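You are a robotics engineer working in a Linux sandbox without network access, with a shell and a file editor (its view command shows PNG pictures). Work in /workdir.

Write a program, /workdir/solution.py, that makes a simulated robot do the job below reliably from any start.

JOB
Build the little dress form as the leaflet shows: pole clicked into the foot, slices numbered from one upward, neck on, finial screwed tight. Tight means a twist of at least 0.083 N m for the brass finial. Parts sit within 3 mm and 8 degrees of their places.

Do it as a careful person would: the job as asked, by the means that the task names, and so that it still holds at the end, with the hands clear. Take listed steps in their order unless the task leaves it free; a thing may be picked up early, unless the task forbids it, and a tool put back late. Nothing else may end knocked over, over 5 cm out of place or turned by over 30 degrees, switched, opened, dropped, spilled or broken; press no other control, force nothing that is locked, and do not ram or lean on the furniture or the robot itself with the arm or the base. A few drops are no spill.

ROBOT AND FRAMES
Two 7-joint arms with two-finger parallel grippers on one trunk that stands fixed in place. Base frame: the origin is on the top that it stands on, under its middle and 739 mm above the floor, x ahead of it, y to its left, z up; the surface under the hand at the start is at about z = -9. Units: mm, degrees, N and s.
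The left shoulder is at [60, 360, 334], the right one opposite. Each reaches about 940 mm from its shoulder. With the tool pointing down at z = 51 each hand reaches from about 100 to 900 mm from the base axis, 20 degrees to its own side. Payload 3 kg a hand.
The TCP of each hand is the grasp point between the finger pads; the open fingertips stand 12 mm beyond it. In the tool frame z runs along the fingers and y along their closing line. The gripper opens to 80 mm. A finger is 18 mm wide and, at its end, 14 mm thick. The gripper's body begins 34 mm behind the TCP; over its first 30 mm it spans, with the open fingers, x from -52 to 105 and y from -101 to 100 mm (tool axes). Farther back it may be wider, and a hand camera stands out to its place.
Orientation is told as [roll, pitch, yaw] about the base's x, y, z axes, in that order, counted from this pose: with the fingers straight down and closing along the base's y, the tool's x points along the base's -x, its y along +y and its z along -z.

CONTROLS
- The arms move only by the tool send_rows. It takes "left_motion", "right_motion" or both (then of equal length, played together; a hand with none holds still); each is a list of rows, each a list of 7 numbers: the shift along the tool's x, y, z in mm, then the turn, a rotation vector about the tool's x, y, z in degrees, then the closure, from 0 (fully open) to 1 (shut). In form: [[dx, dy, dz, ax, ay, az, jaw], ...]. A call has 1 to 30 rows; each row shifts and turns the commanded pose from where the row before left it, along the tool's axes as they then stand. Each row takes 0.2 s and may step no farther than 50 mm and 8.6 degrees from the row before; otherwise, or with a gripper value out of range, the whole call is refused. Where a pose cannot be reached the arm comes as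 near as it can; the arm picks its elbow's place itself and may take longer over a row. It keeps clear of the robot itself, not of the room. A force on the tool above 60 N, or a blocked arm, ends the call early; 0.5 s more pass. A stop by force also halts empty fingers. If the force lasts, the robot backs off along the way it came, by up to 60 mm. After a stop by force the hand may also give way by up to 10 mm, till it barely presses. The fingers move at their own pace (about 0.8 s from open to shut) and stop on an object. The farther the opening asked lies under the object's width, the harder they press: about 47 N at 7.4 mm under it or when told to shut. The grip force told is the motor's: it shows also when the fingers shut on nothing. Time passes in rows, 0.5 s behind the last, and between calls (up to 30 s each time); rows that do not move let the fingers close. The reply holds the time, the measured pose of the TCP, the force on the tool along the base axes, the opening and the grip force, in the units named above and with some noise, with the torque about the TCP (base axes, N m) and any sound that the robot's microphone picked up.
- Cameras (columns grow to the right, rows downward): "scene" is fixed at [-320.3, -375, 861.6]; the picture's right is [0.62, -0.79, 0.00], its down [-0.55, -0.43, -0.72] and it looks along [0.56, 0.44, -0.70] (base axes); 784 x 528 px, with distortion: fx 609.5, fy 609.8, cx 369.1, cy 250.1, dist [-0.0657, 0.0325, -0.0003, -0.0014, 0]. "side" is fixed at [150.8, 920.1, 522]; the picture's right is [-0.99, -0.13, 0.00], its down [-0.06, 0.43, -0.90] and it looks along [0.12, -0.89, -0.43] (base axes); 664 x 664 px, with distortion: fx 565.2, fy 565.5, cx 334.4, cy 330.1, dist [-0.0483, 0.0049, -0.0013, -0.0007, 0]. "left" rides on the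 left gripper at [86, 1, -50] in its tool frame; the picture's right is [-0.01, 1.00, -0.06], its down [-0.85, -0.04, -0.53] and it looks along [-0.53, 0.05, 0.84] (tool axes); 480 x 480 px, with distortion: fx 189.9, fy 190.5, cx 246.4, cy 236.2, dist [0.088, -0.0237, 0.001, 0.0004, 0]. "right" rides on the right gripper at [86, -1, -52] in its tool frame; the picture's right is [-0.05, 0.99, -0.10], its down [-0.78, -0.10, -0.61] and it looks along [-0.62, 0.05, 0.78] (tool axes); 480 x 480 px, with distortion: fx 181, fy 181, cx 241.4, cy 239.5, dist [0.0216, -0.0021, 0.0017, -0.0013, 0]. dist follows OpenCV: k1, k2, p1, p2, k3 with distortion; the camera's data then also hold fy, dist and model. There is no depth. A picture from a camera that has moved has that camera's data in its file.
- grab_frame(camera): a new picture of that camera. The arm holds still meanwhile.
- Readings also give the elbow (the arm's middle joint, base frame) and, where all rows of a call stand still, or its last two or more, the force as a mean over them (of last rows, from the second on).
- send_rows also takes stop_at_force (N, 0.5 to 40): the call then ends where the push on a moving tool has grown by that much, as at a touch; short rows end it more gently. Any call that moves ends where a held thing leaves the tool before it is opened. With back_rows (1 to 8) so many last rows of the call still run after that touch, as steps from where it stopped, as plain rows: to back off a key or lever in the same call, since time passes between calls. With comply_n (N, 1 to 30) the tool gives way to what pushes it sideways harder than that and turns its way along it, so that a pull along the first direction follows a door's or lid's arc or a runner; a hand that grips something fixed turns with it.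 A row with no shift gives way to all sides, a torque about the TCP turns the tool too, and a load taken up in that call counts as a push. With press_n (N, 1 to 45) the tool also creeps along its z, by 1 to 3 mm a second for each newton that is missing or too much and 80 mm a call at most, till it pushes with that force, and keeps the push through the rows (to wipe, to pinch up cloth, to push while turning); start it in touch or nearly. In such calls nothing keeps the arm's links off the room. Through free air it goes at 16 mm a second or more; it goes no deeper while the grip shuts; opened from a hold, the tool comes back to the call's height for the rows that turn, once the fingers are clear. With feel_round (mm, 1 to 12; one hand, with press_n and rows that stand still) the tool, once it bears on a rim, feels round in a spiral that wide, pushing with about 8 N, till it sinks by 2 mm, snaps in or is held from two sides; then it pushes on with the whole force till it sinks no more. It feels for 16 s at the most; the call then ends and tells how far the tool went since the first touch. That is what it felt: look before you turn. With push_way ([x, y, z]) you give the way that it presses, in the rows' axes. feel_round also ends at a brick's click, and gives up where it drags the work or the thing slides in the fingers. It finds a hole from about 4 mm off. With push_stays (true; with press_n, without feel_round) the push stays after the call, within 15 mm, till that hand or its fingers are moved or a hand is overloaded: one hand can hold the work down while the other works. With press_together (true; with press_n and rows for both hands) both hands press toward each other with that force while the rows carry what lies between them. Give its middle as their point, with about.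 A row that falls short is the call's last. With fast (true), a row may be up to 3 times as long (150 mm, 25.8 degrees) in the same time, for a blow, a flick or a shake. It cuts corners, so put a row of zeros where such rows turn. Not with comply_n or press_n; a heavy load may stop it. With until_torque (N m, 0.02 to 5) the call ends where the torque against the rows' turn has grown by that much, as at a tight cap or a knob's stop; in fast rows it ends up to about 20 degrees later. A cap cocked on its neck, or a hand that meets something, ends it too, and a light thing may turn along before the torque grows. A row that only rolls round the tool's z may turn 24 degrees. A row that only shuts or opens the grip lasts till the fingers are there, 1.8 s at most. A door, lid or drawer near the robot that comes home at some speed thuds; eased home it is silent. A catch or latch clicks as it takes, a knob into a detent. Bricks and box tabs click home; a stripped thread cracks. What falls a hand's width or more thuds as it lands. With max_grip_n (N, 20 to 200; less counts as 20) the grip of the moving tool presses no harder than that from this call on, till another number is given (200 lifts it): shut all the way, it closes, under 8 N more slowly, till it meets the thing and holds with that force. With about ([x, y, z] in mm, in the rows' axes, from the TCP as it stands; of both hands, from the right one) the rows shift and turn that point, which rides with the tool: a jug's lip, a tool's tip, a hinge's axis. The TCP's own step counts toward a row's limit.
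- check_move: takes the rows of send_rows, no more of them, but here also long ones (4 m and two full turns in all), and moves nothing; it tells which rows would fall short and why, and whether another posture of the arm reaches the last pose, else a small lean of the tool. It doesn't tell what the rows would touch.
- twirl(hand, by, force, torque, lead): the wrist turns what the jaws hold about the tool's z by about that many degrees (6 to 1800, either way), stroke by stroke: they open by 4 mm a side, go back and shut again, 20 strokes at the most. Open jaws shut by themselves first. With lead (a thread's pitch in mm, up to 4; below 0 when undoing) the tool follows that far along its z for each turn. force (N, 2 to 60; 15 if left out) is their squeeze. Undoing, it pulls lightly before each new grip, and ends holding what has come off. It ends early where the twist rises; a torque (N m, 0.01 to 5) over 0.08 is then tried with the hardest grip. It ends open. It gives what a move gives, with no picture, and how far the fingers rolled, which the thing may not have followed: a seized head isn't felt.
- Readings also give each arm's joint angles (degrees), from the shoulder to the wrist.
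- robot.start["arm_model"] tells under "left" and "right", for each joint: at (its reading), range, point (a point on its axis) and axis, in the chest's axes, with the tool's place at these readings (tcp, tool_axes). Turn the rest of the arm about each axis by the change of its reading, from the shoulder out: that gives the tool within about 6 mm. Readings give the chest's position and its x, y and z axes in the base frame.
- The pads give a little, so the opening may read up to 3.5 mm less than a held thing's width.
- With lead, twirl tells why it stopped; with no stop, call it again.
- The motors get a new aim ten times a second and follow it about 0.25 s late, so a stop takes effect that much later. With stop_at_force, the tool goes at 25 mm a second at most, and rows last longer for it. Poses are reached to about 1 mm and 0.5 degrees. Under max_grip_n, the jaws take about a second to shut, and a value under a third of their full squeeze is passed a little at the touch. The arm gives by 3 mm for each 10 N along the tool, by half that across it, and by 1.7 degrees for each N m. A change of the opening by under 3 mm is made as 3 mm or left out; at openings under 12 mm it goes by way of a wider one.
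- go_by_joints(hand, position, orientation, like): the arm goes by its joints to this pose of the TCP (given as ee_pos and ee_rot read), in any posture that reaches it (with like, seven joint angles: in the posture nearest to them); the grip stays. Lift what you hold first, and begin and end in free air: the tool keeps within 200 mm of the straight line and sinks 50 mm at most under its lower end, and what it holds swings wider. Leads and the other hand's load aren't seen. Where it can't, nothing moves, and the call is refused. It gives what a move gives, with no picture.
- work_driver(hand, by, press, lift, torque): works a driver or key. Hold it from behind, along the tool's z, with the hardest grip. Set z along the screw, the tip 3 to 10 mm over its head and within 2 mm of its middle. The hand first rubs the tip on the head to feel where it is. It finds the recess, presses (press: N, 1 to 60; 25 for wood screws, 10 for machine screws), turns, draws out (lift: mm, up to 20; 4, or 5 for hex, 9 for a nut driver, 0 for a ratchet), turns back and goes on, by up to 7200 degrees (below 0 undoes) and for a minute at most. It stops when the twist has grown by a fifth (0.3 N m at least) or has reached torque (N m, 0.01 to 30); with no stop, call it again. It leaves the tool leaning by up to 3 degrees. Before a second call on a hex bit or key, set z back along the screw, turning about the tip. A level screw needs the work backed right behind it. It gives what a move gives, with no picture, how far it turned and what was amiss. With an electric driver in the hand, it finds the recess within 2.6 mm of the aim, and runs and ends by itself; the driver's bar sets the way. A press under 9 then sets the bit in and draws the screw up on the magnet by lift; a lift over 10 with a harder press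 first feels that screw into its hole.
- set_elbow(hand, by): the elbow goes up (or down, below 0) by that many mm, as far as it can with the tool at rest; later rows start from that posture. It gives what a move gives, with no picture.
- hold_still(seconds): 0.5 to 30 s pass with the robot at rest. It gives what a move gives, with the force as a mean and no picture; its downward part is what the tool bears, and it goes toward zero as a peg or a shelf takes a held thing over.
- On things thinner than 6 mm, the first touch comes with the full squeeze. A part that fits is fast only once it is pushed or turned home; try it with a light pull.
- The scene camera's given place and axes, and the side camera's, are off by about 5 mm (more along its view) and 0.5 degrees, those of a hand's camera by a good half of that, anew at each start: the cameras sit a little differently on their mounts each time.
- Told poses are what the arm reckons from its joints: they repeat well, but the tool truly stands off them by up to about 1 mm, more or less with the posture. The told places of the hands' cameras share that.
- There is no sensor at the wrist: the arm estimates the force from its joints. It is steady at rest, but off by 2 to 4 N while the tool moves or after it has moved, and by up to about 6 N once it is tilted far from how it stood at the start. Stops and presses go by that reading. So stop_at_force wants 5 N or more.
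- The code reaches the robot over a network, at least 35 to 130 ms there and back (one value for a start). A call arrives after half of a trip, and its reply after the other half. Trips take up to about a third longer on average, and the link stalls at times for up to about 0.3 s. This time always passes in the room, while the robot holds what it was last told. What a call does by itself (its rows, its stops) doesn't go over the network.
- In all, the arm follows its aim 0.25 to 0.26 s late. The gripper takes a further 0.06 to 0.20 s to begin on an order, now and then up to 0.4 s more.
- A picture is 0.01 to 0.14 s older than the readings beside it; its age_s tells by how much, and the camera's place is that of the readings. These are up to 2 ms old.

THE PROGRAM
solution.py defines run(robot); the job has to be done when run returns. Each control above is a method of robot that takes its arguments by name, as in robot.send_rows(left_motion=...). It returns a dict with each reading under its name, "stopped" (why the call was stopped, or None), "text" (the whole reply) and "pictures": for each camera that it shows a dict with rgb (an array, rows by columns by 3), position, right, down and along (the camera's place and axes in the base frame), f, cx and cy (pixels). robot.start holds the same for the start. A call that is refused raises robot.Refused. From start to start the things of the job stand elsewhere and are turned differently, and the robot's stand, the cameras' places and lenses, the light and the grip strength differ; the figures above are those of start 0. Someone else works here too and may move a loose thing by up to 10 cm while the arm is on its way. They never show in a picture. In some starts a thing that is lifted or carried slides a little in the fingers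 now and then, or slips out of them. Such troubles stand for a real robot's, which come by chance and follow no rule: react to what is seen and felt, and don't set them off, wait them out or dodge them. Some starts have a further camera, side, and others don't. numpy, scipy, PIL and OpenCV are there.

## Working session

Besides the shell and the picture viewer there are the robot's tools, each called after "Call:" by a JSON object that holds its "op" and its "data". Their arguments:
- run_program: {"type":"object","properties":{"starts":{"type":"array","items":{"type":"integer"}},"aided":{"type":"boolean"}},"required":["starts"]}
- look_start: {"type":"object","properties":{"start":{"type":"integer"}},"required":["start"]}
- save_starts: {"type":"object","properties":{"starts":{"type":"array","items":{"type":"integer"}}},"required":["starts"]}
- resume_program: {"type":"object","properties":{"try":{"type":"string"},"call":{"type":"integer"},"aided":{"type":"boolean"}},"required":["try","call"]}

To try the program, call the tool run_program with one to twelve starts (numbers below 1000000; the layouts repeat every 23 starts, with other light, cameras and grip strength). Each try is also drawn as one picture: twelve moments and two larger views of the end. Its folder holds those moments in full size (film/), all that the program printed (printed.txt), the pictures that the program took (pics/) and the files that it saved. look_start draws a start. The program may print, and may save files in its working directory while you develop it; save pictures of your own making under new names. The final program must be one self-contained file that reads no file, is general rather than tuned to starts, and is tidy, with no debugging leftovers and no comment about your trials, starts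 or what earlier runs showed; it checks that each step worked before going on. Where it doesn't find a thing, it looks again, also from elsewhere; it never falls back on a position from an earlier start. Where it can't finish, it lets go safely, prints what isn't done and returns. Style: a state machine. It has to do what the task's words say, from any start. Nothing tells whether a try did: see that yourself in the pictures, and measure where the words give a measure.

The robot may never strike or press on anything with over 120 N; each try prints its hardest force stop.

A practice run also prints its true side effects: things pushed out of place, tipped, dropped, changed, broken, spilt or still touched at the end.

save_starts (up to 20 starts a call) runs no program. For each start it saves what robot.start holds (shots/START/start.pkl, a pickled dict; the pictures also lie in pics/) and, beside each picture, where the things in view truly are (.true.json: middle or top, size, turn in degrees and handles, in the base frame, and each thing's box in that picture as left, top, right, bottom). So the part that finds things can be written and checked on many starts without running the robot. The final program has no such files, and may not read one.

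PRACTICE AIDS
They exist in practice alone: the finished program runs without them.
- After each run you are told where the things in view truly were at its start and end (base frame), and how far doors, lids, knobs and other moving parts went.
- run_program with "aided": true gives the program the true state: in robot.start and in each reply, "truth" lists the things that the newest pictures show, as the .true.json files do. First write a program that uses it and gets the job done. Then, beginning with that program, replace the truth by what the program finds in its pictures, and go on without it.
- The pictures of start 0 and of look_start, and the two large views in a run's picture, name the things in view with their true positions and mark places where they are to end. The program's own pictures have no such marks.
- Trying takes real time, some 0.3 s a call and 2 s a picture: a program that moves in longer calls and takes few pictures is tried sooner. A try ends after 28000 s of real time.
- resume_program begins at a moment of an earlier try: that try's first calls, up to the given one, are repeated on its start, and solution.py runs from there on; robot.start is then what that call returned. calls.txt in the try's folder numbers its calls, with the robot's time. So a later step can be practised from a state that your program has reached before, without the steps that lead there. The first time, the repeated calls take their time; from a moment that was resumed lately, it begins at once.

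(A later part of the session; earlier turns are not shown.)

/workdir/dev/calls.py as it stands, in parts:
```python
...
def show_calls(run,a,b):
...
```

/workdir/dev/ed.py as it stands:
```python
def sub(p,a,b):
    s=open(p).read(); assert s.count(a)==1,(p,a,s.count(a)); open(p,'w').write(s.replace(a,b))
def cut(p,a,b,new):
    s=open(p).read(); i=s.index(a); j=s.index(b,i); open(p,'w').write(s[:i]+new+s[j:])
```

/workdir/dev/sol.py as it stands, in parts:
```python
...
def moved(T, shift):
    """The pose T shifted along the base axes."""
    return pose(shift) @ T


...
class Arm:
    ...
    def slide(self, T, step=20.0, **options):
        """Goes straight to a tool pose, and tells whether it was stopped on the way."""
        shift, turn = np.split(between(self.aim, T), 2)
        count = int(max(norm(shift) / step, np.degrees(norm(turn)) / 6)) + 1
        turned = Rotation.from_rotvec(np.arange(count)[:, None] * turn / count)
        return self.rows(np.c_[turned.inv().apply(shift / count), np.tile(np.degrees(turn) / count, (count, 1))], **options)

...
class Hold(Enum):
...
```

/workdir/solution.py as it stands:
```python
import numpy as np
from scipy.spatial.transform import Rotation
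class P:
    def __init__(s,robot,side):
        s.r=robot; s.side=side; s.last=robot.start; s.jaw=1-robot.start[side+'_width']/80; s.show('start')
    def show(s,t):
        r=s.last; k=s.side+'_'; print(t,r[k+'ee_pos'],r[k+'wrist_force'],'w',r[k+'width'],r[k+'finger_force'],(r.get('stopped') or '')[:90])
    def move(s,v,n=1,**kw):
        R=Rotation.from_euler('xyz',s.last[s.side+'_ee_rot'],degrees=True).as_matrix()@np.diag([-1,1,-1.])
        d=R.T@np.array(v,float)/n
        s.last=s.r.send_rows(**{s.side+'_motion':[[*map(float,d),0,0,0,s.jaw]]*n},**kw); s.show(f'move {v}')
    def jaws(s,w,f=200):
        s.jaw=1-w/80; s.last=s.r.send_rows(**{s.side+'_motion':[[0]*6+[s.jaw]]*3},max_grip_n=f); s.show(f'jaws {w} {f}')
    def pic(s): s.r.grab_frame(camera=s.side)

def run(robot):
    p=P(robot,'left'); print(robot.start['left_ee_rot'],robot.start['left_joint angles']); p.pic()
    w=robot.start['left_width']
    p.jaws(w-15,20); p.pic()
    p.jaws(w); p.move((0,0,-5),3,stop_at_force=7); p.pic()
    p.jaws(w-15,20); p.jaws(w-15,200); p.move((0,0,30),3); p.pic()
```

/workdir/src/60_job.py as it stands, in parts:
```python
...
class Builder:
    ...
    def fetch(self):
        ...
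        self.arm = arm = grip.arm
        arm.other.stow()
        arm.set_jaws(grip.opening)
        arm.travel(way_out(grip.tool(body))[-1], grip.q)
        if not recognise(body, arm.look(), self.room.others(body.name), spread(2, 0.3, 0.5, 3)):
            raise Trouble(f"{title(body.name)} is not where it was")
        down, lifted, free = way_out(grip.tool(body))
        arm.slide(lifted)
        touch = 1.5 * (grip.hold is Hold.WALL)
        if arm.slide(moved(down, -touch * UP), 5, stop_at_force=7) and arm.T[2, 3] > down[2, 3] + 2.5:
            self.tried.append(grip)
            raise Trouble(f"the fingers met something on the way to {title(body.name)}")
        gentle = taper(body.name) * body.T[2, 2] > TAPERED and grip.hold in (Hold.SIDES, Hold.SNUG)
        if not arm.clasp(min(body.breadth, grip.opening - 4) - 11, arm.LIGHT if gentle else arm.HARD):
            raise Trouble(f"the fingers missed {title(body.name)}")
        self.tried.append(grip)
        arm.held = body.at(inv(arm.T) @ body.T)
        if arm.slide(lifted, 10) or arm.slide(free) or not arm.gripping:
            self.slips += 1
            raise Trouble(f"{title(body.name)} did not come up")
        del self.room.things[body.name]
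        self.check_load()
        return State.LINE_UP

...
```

Call:
{"op": "resume_program", "data": {"try": "054_start1053", "call": 226}}

```text
start 1053: the program ran to its end; ended at 394 s after 10 calls; force stops 0; side effects: form slice8 is still touched; picture: runs/058_start1053/film.png
truly, at the start (base frame, mm): iron foot middle [331.0, 14.0, 31.0], turned -114.0 degrees; number one slice middle [284.0, -158.0, 10.0], turned -104.0 degrees; number two slice middle [257.0, 183.0, 10.0], turned 86.0 degrees; number three slice middle [104.0, -51.0, 4.0], turned -142.0 degrees; number four slice middle [507.0, 298.0, 10.0], turned 65.0 degrees; number five slice middle [432.0, -34.0, 10.0], turned 3.0 degrees; number six slice middle [439.0, 70.0, 10.0], turned 109.0 degrees; number seven slice middle [203.0, -320.0, 10.0], turned -89.0 degrees; number eight slice middle [371.0, -257.0, 10.0], turned -55.0 degrees; wooden neck middle [390.0, 321.0, 11.0], turned 98.0 degrees; flat pole middle [397.0, -125.0, 94.0], turned 76.0 degrees; brass finial middle [306.0, 331.0, 17.0], turned 9.0 degrees; leaflet middle [595.0, -76.0, 129.0], turned -105.0 degrees; orange t-shirt middle [426.0, 516.0, 27.0], its own corners (two of the hem, then the upper outer ends) [[430.0, 480.0, 3.0], [440.0, 505.0, -3.0], [522.0, 552.0, -3.0], [320.0, 513.0, -3.0]], the middle of its top edge [418.0, 563.0, -2.0], 21% lying open; blue work board middle [332.0, 3.0, 11.0], turned -104.0 degrees
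truly, at the end (base frame, mm): iron foot middle [332.0, 14.0, 31.0], turned -114.0 degrees; number one slice middle [331.0, 14.0, 67.0], turned -114.0 degrees; number two slice middle [332.0, 14.0, 83.0], turned 69.0 degrees; number three slice middle [332.0, 14.0, 99.0], turned -114.0 degrees; number four slice middle [332.0, 13.0, 114.0], turned 66.0 degrees; number five slice middle [332.0, 13.0, 130.0], turned 68.0 degrees; number six slice middle [331.0, 14.0, 146.0], turned 65.0 degrees; number seven slice middle [332.0, 14.0, 162.0], turned -113.0 degrees; number eight slice middle [371.0, -258.0, 38.0], turned -63.0 degrees; wooden neck middle [391.0, 321.0, 11.0], turned 98.0 degrees; flat pole middle [332.0, 14.0, 126.0], turned 66.0 degrees; brass finial middle [306.0, 331.0, 17.0], turned 9.0 degrees; leaflet middle [595.0, -76.0, 129.0], turned -105.0 degrees; blue work board middle [332.0, 3.0, 11.0], turned -104.0 degrees
start [387.4, -280.6, 26.2] [1.5, -0.3, -0.1] w 41.2 0.2 
[13.5, 26.2, 41.0] [56.3, 62.2, 0.8, 66.6, 29.3, 65.6, 78.9]
jaws 26.200000000000003 20 [387.9, -281.8, 28.6] [1.1, -1.1, 4.8] w 26.5 0.0 
jaws 41.2 200 [388.1, -281.8, 28.7] [1.0, -0.9, -0.7] w 41.4 0.1 
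move (0, 0, -5) [387.1, -282.1, 23.8] [0.0, 0.0, 4.6] w 41.8 1.6 
jaws 26.200000000000003 20 [387.1, -282.3, 22.7] [-0.2, 0.5, 4.4] w 36.4 17.1 
jaws 26.200000000000003 200 [387.0, -282.1, 22.6] [0.7, -1.2, 3.4] w 35.5 43.5 
move (0, 0, 30) [387.0, -281.3, 50.5] [-1.1, -2.0, -0.8] w 35.5 43.6
```

```bash
cd /workdir && python3 - <<'E'
exec(open('dev/ed.py').read())
sub('src/60_job.py','''        touch = 1.5 * (grip.hold is Hold.WALL)
        if arm.slide(moved(down, -touch * UP), 5, stop_at_force=7) and arm.T[2, 3] > down[2, 3] + 2.5:
            self.tried.append(grip)
''','''        self.tried.append(grip)
        touch = 4.5 * (grip.hold is Hold.WALL)  # a fingertip goes on till it bears in the hole
        if arm.slide(moved(down, -touch * UP), 5, stop_at_force=7) and arm.T[2, 3] > down[2, 3] + 2.5:
''')
sub('src/60_job.py','''        self.tried.append(grip)
        arm.held = body.at''','''        arm.held = body.at''')
E
grep "hover off" runs/051_start1032/log.txt | cut -c1-100 | sed -n '1,4p;$p'; for f in runs/05[13]*/log.txt; do echo -n "$(basename $(dirname $f) | cut -c10-): "; awk '/^lower pole/{p=1} /^(click|regrip) pole/{p=0} p&&/lowered/{n++; l=$0} END{printf "%d; ", n}' $f; done; echo; ./py <<'E'
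show_calls('051_start1032',40,46); show_calls('051_start1032',84,92)
E
```

```text
   hover off [-0.08 -0.2  12.17] form [386.06  40.83   0.93] -42.3 
   hover off [-0.21  0.21 12.3 ] form [386.05  40.53   0.95] -42.4 
   hover off [ 0.19 -0.27 11.8 ] form [386.24  40.48   1.26] -42.6 
   hover off [-0.21  0.09 11.8 ] form [387.94  40.81   1.42] -42.6 
   hover off [-0.37  0.33 11.91] form [388.49  40.6    2.39] -41.3 
1024: 1; 1025: 1; 1026: 1; 1027: 2; 1028: 1; 1029: 1; 1030: 1; 1031: 1; 1032: 9; 1033: 1; 1034: 1; 1035: 1; 1036: 1; 1037: 1; 1038: 1; 1039: 1; 1040: 4; 1041: 3; 1042: 1; 1043: 1; 1044: 1; 1045: 1; 1046: 1; 1047: 1; 
40 line_up send_r r (2, [31.7, -0.3, 1.6, -0.0, -0.6, -0.2], 1.0)  [385.9, 40.9, 210.8] [0.3, -0.7, 137.5] F [-0.7, -0.6, -2.2] Tz 0.01 w 11.5   t 82.8
41 lower send_r r (1, [0.1, -0.0, 8.0, -0.0, 0.0, -0.0], 1.0)  [385.9, 41.2, 201.9] [0.4, -0.6, 137.6] F [0.2, -0.1, -1.4] Tz 0.13 w 11.5   t 83.5
42 lower send_r r (1, [-0.0, 0.0, -3.0, 0.0, -0.0, 0.0], 1.0)  [385.7, 41.2, 205.2] [0.3, -0.6, 137.6] F [-1.2, 0.9, -3.5] Tz 0.06 w 11.5   t 84.3
43 lower send_r r (1, [0.0, -0.0, 3.0, -0.0, 0.0, 0.0], 1.0)  [385.7, 41.2, 202.9] [0.4, -0.6, 137.6] F [-0.3, 0.3, -2.8] Tz 0.08 w 11.5   t 85.0
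44 lower send_r r (1, [-0.0, 0.0, -3.0, -0.0, 0.0, 0.0], 1.0)  [385.7, 41.0, 205.3] [0.3, -0.6, 137.6] F [-0.3, 0.1, -4.0] Tz 0.04 w 11.5   t 85.8
45 lower send_r r (1, [0.0, -0.0, 3.0, 0.0, 0.0, 0.0], 1.0)  [385.7, 41.1, 202.7] [0.3, -0.6, 137.6] F [-0.6, 1.7, -1.3] Tz 0.05 w 11.5   t 86.5
46 lower send_r r (9, [0.4, -0.0, 26.5, 0.0, -0.0, 0.0], 1.0) {'stop_at_force': 7} [386.2, 41.6, 199.2] [0.3, -0.7, 137.6] F [0.2, 0.3, 0.3] Tz 0.07 w 11.5 stopped in row 4 (right hand):  t 87.8
84 lower send_r r (9, [0.2, 0.0, 26.5, -0.0, 0.0, -0.0], 1.0) {'stop_at_force': 7} [386.2, 41.3, 198.8] [0.0, -0.6, 137.7] F [0.1, 1.7, 0.0] Tz -0.04 w 11.5 stopped in row 4 (right hand):  t 120.9
85 lower send_r r (1, [-0.0, 0.0, -3.0, 0.0, -0.0, 0.0], 1.0)  [386.1, 40.8, 201.4] [0.0, -0.6, 137.7] F [0.1, -0.1, -1.0] Tz -0.09 w 11.5   t 121.7
86 lower send_r r (1, [0.2, 0.5, -0.0, 0.0, 0.1, -0.1], 1.0)  [386.2, 40.9, 201.4] [0.0, -0.6, 137.7] F [0.0, -0.1, -0.9] Tz -0.09 w 11.5   t 122.4
87 lower send_r r (9, [0.2, 0.0, 26.1, -0.0, 0.0, -0.0], 1.0) {'stop_at_force': 7} [386.1, 40.6, 178.9] [-0.1, -0.4, 137.8] F [0.4, -0.7, -0.6] Tz 0.06 w 11.5 stopped in row 9 (right hand):  t 125.1
88 click send_r r (3, [0.0, 0.0, 6.0, -0.0, 0.0, -0.0], 1.0)  [386.2, 41.0, 178.8] [-0.2, -0.4, 137.7] F [-0.2, 0.4, 11.6] Tz 0.06 w 11.5   t 126.2
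89 click send_r r (3, [0.0, 0.0, 6.0, -0.0, 0.0, -0.0], 1.0)  [387.5, 42.0, 178.9] [-0.2, -0.4, 137.8] F [-2.7, -1.5, 21.3] Tz 0.05 w 11.5   t 127.3
90 click send_r r (3, [0.0, 0.0, 6.0, -0.0, 0.0, -0.0], 1.0)  [388.2, 43.4, 178.6] [-0.5, -0.4, 137.8] F [-1.3, -1.9, 34.1] Tz 0.03 w 11.5   t 128.5
91 click send_r r (3, [0.0, 0.0, 5.0, -0.0, 0.0, -0.0], 1.0)  [386.7, 41.5, 169.5] [-0.5, -0.4, 137.7] F [-4.4, -5.1, 28.8] Tz 0.01 w 11.5  snap t 130.1
92 click send_r r (3, [-0.1, -0.0, -13.6, -0.0, 0.0, -0.0], 1.0)  [386.3, 41.0, 169.6] [-0.4, -0.4, 137.7] F [1.0, 1.9, 0.2] Tz -0.01 w 11.5   t 131.3
```

```bash
cd /workdir && cat dev/deploy.sh dev/final.sh && ls src runs | head -100 && wc -l src/*.py
```

```text
#!/bin/sh
cd /workdir; cat src/*.py dev/wrap.py "$@" > solution.py; python3 -m py_compile solution.py && wc -l solution.py
#!/bin/sh
cd /workdir
python3 - <<'P'
import glob,re
t=''.join(open(f).read() for f in sorted(glob.glob('src/*.py')))
t=''.join(l for l in t.splitlines(True) if 'DEBUG' not in l)
t=re.sub(r'\n{4,}','\n\n\n',t).rstrip()+'\n'
open('solution.py','w').write(t)
P
python3 -m py_compile solution.py && wc -l solution.py; grep -n "open(\|truth\|DEBUG\|pickle" solution.py
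runs:
003_start0
004_start0
005_start0
006_start0
007_start0
008_start0
009_start0
010_start0
010_start3
010_start6
011_start24
011_start25
011_start27
011_start28
011_start31
011_start32
011_start35
011_start36
011_start37
011_start40
011_start41
011_start43
012_start37
013_start0
014_start35
015_start30
016_start0
017_start0
018_start0
019_start0
019_start2
020_start0
021_start1
021_start2
021_start4
021_start5
022_start5
023_start4
024_start4
025_start4
026_start2
027_start2
028_start2
029_start2
030_start19
030_start2
030_start4
030_start5
031_start4
032_start10
032_start11
032_start4
032_start7
032_start8
032_start9
033_start9
034_start9
035_start0
035_start3
035_start6
035_start8
036_start15
036_start16
036_start24
036_start41
037_start0
037_start15
037_start6
037_start8
038_start12
038_start13
038_start14
038_start17
038_start18
038_start20
039_start0
039_start15
039_start6
039_start8
040_start1
040_start16
040_start2
040_start21
040_start22
040_start3
041_start13
042_start50
042_start55
043_start1012
043_start1013
043_start1014
043_start1015
043_start1016
043_start1017
043_start1018
043_start1019
043_start1020
043_start1021
043_start1022
   16 src/00_head.py
  201 src/10_geometry.py
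   90 src/20_shapes.py
  227 src/30_views.py
  444 src/35_finding.py
  114 src/40_kinematics.py
  329 src/50_room.py
  224 src/55_grips.py
  333 src/60_job.py
 1978 total
```

```bash
cd /workdir && dev/deploy.sh && cat src/60_job.py
```

```text
2042 solution.py
# ---------------------------------------------------------------- the job

class State(Enum):
    SURVEY = auto()    # look the bench over and find everything on it
    FETCH = auto()     # take up the next part
    SET_DOWN = auto()  # lay it on a free spot, so that it can be taken better
    LINE_UP = auto()   # bring it over the form
    LOWER = auto()     # put it into the foot, over the pole or onto the stud
    REGRIP = auto()    # take a new hold of the pole or the finial where it stands on the form
    CLICK = auto()     # push the pole home
    SCREW = auto()     # run the finial down its thread by one stroke
    TIGHTEN = auto()   # twist it on, and feel whether it is tight
    INSPECT = auto()   # let go, and see that the part sits in its place
    RECOVER = auto()   # get the hand free after a step went wrong
    LEAVE = auto()     # let go and take the hands away
    DONE = auto()


FASTENING = {"pole": State.CLICK, "finial": State.SCREW}

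# Slices that narrow upward by so many mm a side squeeze out of a hard grip on their sides, or even out of a light one.
TAPERED, STEEP = 2.5, 6.0

# Where the left hand looks from, as position and roll, pitch and yaw; the right hand mirrors it.
OUTLOOKS = np.array([(400, 300, 250, 0, 0, 60), (340, 60, 240, 0, 20, 0), (380, 300, 240, 0, -20, -90),
                     (380, 40, 230, 0, 35, -90), (340, 140, 250, 0, 15, -180)], float)


class Builder:
    """The state machine. Each state's method does its step, checks it, and names the next state."""

    PATIENCE = 14  # setbacks with one part
    TIGHT = 0.083  # N m
    DOUBT, CROSSTALK = 0.03, 0.06  # how far a feel of the twist may be off, in N m and in N m for each N of sideways push

    def __init__(self, robot):
        self.link = Link(robot)
        self.arms = [Arm(side, self.link) for side in ("left", "right")]
        self.room = Room([arm.chain.shoulder for arm in self.arms])
        for arm, other in zip(self.arms, self.arms[::-1]):
            arm.room, arm.other = self.room, other
        self.count = self.surveys = 0
        self.setbacks = self.slips = 0  # with the present part
        self.twists = []       # the least twist that the finial can have had, stroke by stroke
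        self.tried = []        # the grips used on the present part
        self.fastened = set()  # the parts that were felt to be fast
        self.way = None        # the tool's poses from over the form down onto it
        self.axis = DOWN       # the finial's pose in the tool's frame while it is turned

    @property
    def part(self):
        return ORDER[self.count]

    @property
    def form(self):
        return self.room.things["form"]

    @property
    def slippery(self):
        """Whether the present part, lying face up, is best taken by its bottom edge."""
        return taper(self.part) > (TAPERED if self.slips else STEEP)

    def run(self, state=State.SURVEY):
        while state is not State.DONE:
            try:
                if self.setbacks > self.PATIENCE and state is not State.RECOVER:
                    state = State.LEAVE
                state = getattr(self, state.name.lower())()
            except (Trouble, self.link.robot.Refused, ArithmeticError, LookupError, ValueError, cv2.error) as trouble:
                print(f"{state.name}: {trouble}")
                self.setbacks += 1
                state = {State.LEAVE: State.DONE, State.RECOVER: State.LEAVE}.get(state, State.RECOVER)
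        left = ORDER[self.count:]
        print("Not done: " + ", ".join(map(title, left)) if left else "The dress form is built.")

    def next_part(self):
        self.count, self.tried = self.count + 1, []
        self.setbacks = self.slips = 0
        self.form.shape = form_shape(self.count)
        return State.FETCH if self.count < len(ORDER) else State.LEAVE

    def tour(self):
        """Pictures of the bench from both hands, from somewhat other places each time."""
        chance, views = np.random.default_rng(self.surveys), []
        for arm in (self.arm, self.arm.other):
            arm.other.stow()
            if not arm.held:
                arm.set_jaws(80)
            for outlook in OUTLOOKS + bool(self.surveys) * chance.uniform(-1, 1, OUTLOOKS.shape) * [50, 50, 10, 0, 5, 20]:
                outlook = outlook * [1, arm.outward, 1, 1, 1, arm.outward]
                T = tool_pose(outlook[:3] + 30 * UP * bool(self.count), outlook[3:])
                q, gaps, _ = arm.postures([[T]])
                if gaps[0] > 10:
                    arm.travel(T, q[0, 0])
                    views.append(arm.look(arm.held))
        self.surveys += 1
        return views

    def survey(self):
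        if not self.surveys:
            for arm in self.arms:
                arm.rise(max(0, 380 - arm.aim[2, 3]))
        views = self.tour()
        take_stock(views, self.room, self.count)
        if self.arm.held:
            self.room.things.pop(self.part, None)
            return State.LINE_UP
        if self.part in self.room.things:
            return State.FETCH
        height = find_mounted(self.part, best_views(views, self.form.world(SEATS[self.part] * UP), 5), self.form)
        if height < 12 and self.part in FASTENING.keys() - self.fastened:
            return State.REGRIP
        if height < 3:
            return self.next_part()
        perched = None if self.part in FASTENING else find_perched(self.part, views, self.room)
        if perched is None:
            raise Trouble(f"{title(self.part)} is neither in its place nor to be seen elsewhere")
        self.room.things[self.part] = perched
        return State.FETCH

    def holds(self, body):
        """The kinds of hold for a part, the surest first. One that has just been used twice in vain comes last."""
        holds = [Hold.SIDES, Hold.SNUG] + [Hold.WALL] * (body.name in SLICES)
        if self.slippery and body.upright:
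            holds = [Hold.LOW, Hold.WALL, *holds[:2]] if taper(body.name) > STEEP else [Hold.LOW, *holds]
        return sorted(holds, key=lambda hold: [grip.hold for grip in self.tried[-2:]] == [hold] * 2)

    def fetch(self):
        body = self.room.things.get(self.part)
        if body is None:
            return State.SURVEY
        grip = next(filter(None, (choose_grip(self.arms, self.room, body, hold, self.tried) for hold in self.holds(body))), None)
        if grip is None:
            raise Trouble(f"no hand can get at {title(body.name)}")
        self.arm = arm = grip.arm
        arm.other.stow()
        arm.set_jaws(grip.opening)
        arm.travel(way_out(grip.tool(body))[-1], grip.q)
        if not recognise(body, arm.look(), self.room.others(body.name), spread(2, 0.3, 0.5, 3)):
            raise Trouble(f"{title(body.name)} is not where it was")
        down, lifted, free = way_out(grip.tool(body))
        arm.slide(lifted)
        self.tried.append(grip)
        touch = 4.5 * (grip.hold is Hold.WALL)  # a fingertip goes on till it bears in the hole
        if arm.slide(moved(down, -touch * UP), 5, stop_at_force=7) and arm.T[2, 3] > down[2, 3] + 2.5:
            raise Trouble(f"the fingers met something on the way to {title(body.name)}")
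        gentle = taper(body.name) * body.T[2, 2] > TAPERED and grip.hold in (Hold.SIDES, Hold.SNUG)
        if not arm.clasp(min(body.breadth, grip.opening - 4) - 11, arm.LIGHT if gentle else arm.HARD):
            raise Trouble(f"the fingers missed {title(body.name)}")
        arm.held = body.at(inv(arm.T) @ body.T)
        if arm.slide(lifted, 10) or arm.slide(free) or not arm.gripping:
            self.slips += 1
            raise Trouble(f"{title(body.name)} did not come up")
        del self.room.things[body.name]
        self.check_load()
        return State.LINE_UP

    def check_load(self):
        """Sees how the part lies in the fingers, and gives the view."""
        view = self.arm.look()
        held = study_load(self.arm.held, view) if self.arm.gripping else None
        if held is None:
            raise Trouble(f"{title(self.part)} is not in the fingers as it should be")
        self.arm.held = held
        return view

    def line_up(self):
        arm = self.arm
        arm.other.stow()
        ways = mount_ways(arm, self.form, arm.held)
        q, gaps, costs = arm.postures(ways, opening=arm.release)
        costs = strain(gaps, costs) + np.abs(q[:, 0] - arm.q).max(1) / 100
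        if np.isinf(costs.min()) or not can_mount(arm.held):
            return State.SET_DOWN
        k = costs.argmin()
        arm.travel(ways[k][0], q[k, 0])
        view = self.check_load()
        if not study_form(self.form, self.count, view, [arm.held.at(view.tool @ arm.held.T), *self.room.others("form")]):
            self.setbacks += 1
            return State.SURVEY
        self.way = mount_ways(arm, self.form, arm.held)[k]
        if arm.slide(moved(self.way[1], 12 * UP)):
            raise Trouble(f"{title(self.part)} did not get over the form")
        return State.LOWER

    def lower(self):
        """Where the part comes down on a rim, it is lifted a little and tried at spots round about."""
        arm, (_, entry, deep), depth = self.arm, self.way, -1
        rim, inside, beyond = {"pole": (0, 14, 3), "finial": (0, 1, 3)}.get(self.part, (TIP - SHOULDER, 20, 0))
        self.link.sounds = ""
        ring = apply(pose(angles=(0, 0, 30 * self.setbacks)), disc(0.8 + 0.6 * (self.setbacks % 2), 0, 5))
        for shift in np.vstack([np.zeros((2, 3)), ring]):
            arm.slide_exactly(moved(entry, shift + (3 - depth) * UP))
            arm.slide(moved(deep, shift - beyond * UP), 3, stop_at_force=7)
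            depth = entry[2, 3] - arm.T[2, 3]
            if DEBUG: print("   lowered %.1f" % depth, shift[:2], "off", (arm.T @ arm.held.T - entry @ arm.held.T)[:2, 3])
            if not arm.gripping or depth < rim - 4:
                break
            if depth > inside:
                self.axis = arm.held.T
                awry = self.part == "pole" and (tilt_of(arm.T) > 12 or not 135 < arm.held.T[2, 3] / arm.held.scale < 150)
                return State.REGRIP if awry else FASTENING.get(self.part, State.INSPECT)
            arm.rise(3)
        raise Trouble(f"{title(self.part)} did not go onto the form")

    def regrip(self):
        arm, name = self.arm, self.part
        point = self.form.world((SHOULDER + (14.5 if name == "finial" else -15)) * UP)
        if arm.held:
            arm.let_go()
            arm.slide(arm.aim @ pose(-30 * UP))
        if norm(arm.T[:3, 3] - point) < 20 and tilt_of(arm.T) < 6:
            arm.roll(-arm.roll_room(-1), 20)
        else:
            ways = [[tool_pose(point + rise * UP, (0, 0, yaw)) for rise in (0, 50)] for yaw in range(0, 360, 30)]
            arm.other.stow()
            _, k, q = cheapest(arm, ways, np.zeros(len(ways)), 44)
            if k is None:
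                self.arm = arm.other
                raise Trouble(f"no room for the {arm.side} hand over the form")
            arm.set_jaws(44)
            arm.travel(ways[k][1], q)
        tool = tool_pose(point, (0, 0, yaw_of(arm.aim @ DOWN)))
        if arm.slide(tool, 5, stop_at_force=7):
            raise Trouble(f"the fingers met something on the way to {title(name)}")
        if not arm.clasp(0, 30 if name == "finial" and len(self.twists) < 20 else arm.HARD):
            raise Trouble(f"the fingers missed {title(name)}")
        self.axis = DOWN
        return FASTENING[name]

    def click(self):
        arm, rest = self.arm, self.arm.aim
        arm.held = None
        while "snap" not in self.link.sounds and arm.aim[2, 3] > rest[2, 3] - 35:
            missing = 54 - arm.reading("wrist_force")[2]
            if missing < 3 or arm.rise(-min(6, missing / 4), 2):
                break
        pushed = arm.reading("wrist_force")[2]
        arm.slide(moved(rest, (arm.T[2, 3] - rest[2, 3]) * UP), 5)
        if "snap" not in self.link.sounds and pushed < 48:
            raise Trouble("the pole did not click")
        self.fastened.add("pole")
        return State.INSPECT

    def screw(self):
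        arm = self.arm
        arm.held = None
        arm.rise(-2)
        arm.roll(arm.roll_room(1) - 10, 8, self.axis, until_torque=0.2)
        return State.TIGHTEN

    def tighten(self):
        """The twist on the finial is the torque that goes when the fingers open. It has to be felt twice."""
        arm = self.arm
        arm.rise(arm.T[2, 3] - arm.aim[2, 3])
        arm.roll(8, 2, self.axis)
        force, torque = arm.reading("wrist_force"), arm.reading("wrist_torque")
        arm.set_jaws(arm.width + 12)
        doubt = self.DOUBT + self.CROSSTALK * norm((force - arm.reading("wrist_force"))[:2])
        self.twists.append((torque - arm.reading("wrist_torque"))[2] - doubt)
        if DEBUG: print("   twist %.2f/%.2f" % (self.twists[-1] + doubt, doubt), arm.reading("wrist_force"), arm.T[:3, 3], arm.q[6])
        if sum(twist > self.TIGHT for twist in self.twists[-4:]) > 1:
            print(f"The finial has taken a twist of at least {sorted(self.twists[-4:])[-2]:.2f} N m.")
            self.fastened.add("finial")
            return State.INSPECT
        if not len(self.twists) % 25:
            self.setbacks += 3
            raise Trouble("the finial does not get tight")
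        arm.rise(6)
        return State.REGRIP

    def inspect(self):
        arm, form = self.arm, self.form
        arm.let_go()
        arm.rise(form.world((TIP + (50 if self.part == "finial" else 34)) * UP)[2] - arm.aim[2, 3])
        if find_mounted(self.part, [arm.look()], form) > 3:
            raise Trouble(f"{title(self.part)} is not to be seen in its place")
        return self.next_part()

    def set_down(self):
        arm = self.arm
        tool, q = choose_rest(arm, self.room, self.slippery and arm.held.T[2, 2] < 0)
        down, lifted, free = way_out(tool)
        arm.travel(free, q)
        arm.slide(lifted, 5, stop_at_force=7) or arm.slide(down, 5, stop_at_force=7)
        body = arm.held.at(down @ arm.held.T)
        arm.let_go()
        arm.slide(moved(lifted, max(0, arm.T[2, 3] - down[2, 3]) * UP))
        arm.slide(free)
        self.setbacks += 1
        return self.refind(body.at(pose([*body.T[:2, 3], self.room.board[2, 3]], (0, 0, yaw_of(body.T)))))

    def refind(self, body):
        """Looks whether a part lies about where the hand left it."""
        view = self.arm.look()
        if body.name in SLICES:
            body.T = read_marks(view, [body.name], body.T, body.scale, 30, span(60, 5))[body.name][1]
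            settle(body, [view], self.room)
        if not recognise(body, view, self.room.others(body.name), spread(3, 0.3, 0.5, 5)):
            return State.SURVEY
        self.room.things[body.name] = body
        return State.FETCH

    def recover(self):
        arm = self.arm
        self.link.call("hold_still", seconds=1)
        if arm.held and arm.gripping:
            self.room.things.pop(self.part, None)
            arm.withdraw(45)
            return State.LINE_UP if self.setbacks % 3 else State.SET_DOWN
        arm.let_go()
        arm.withdraw(40)
        arm.set_jaws(70)
        body = self.room.things.get(self.part)
        return self.refind(body.at(body.T)) if body else State.SURVEY

    def leave(self):
        arm = self.arm
        if arm.held and arm.gripping:
            try:
                self.set_down()
            except Trouble:
                arm.rise(self.room.board[2, 3] - arm.held.at(arm.T @ arm.held.T).outline[:, 2].min(), 5, stop_at_force=6)
        arm.let_go()
        arm.withdraw(40)
        arm.stow()
        arm.other.stow()
        return State.DONE


def run(robot):
    Builder(robot).run()
```

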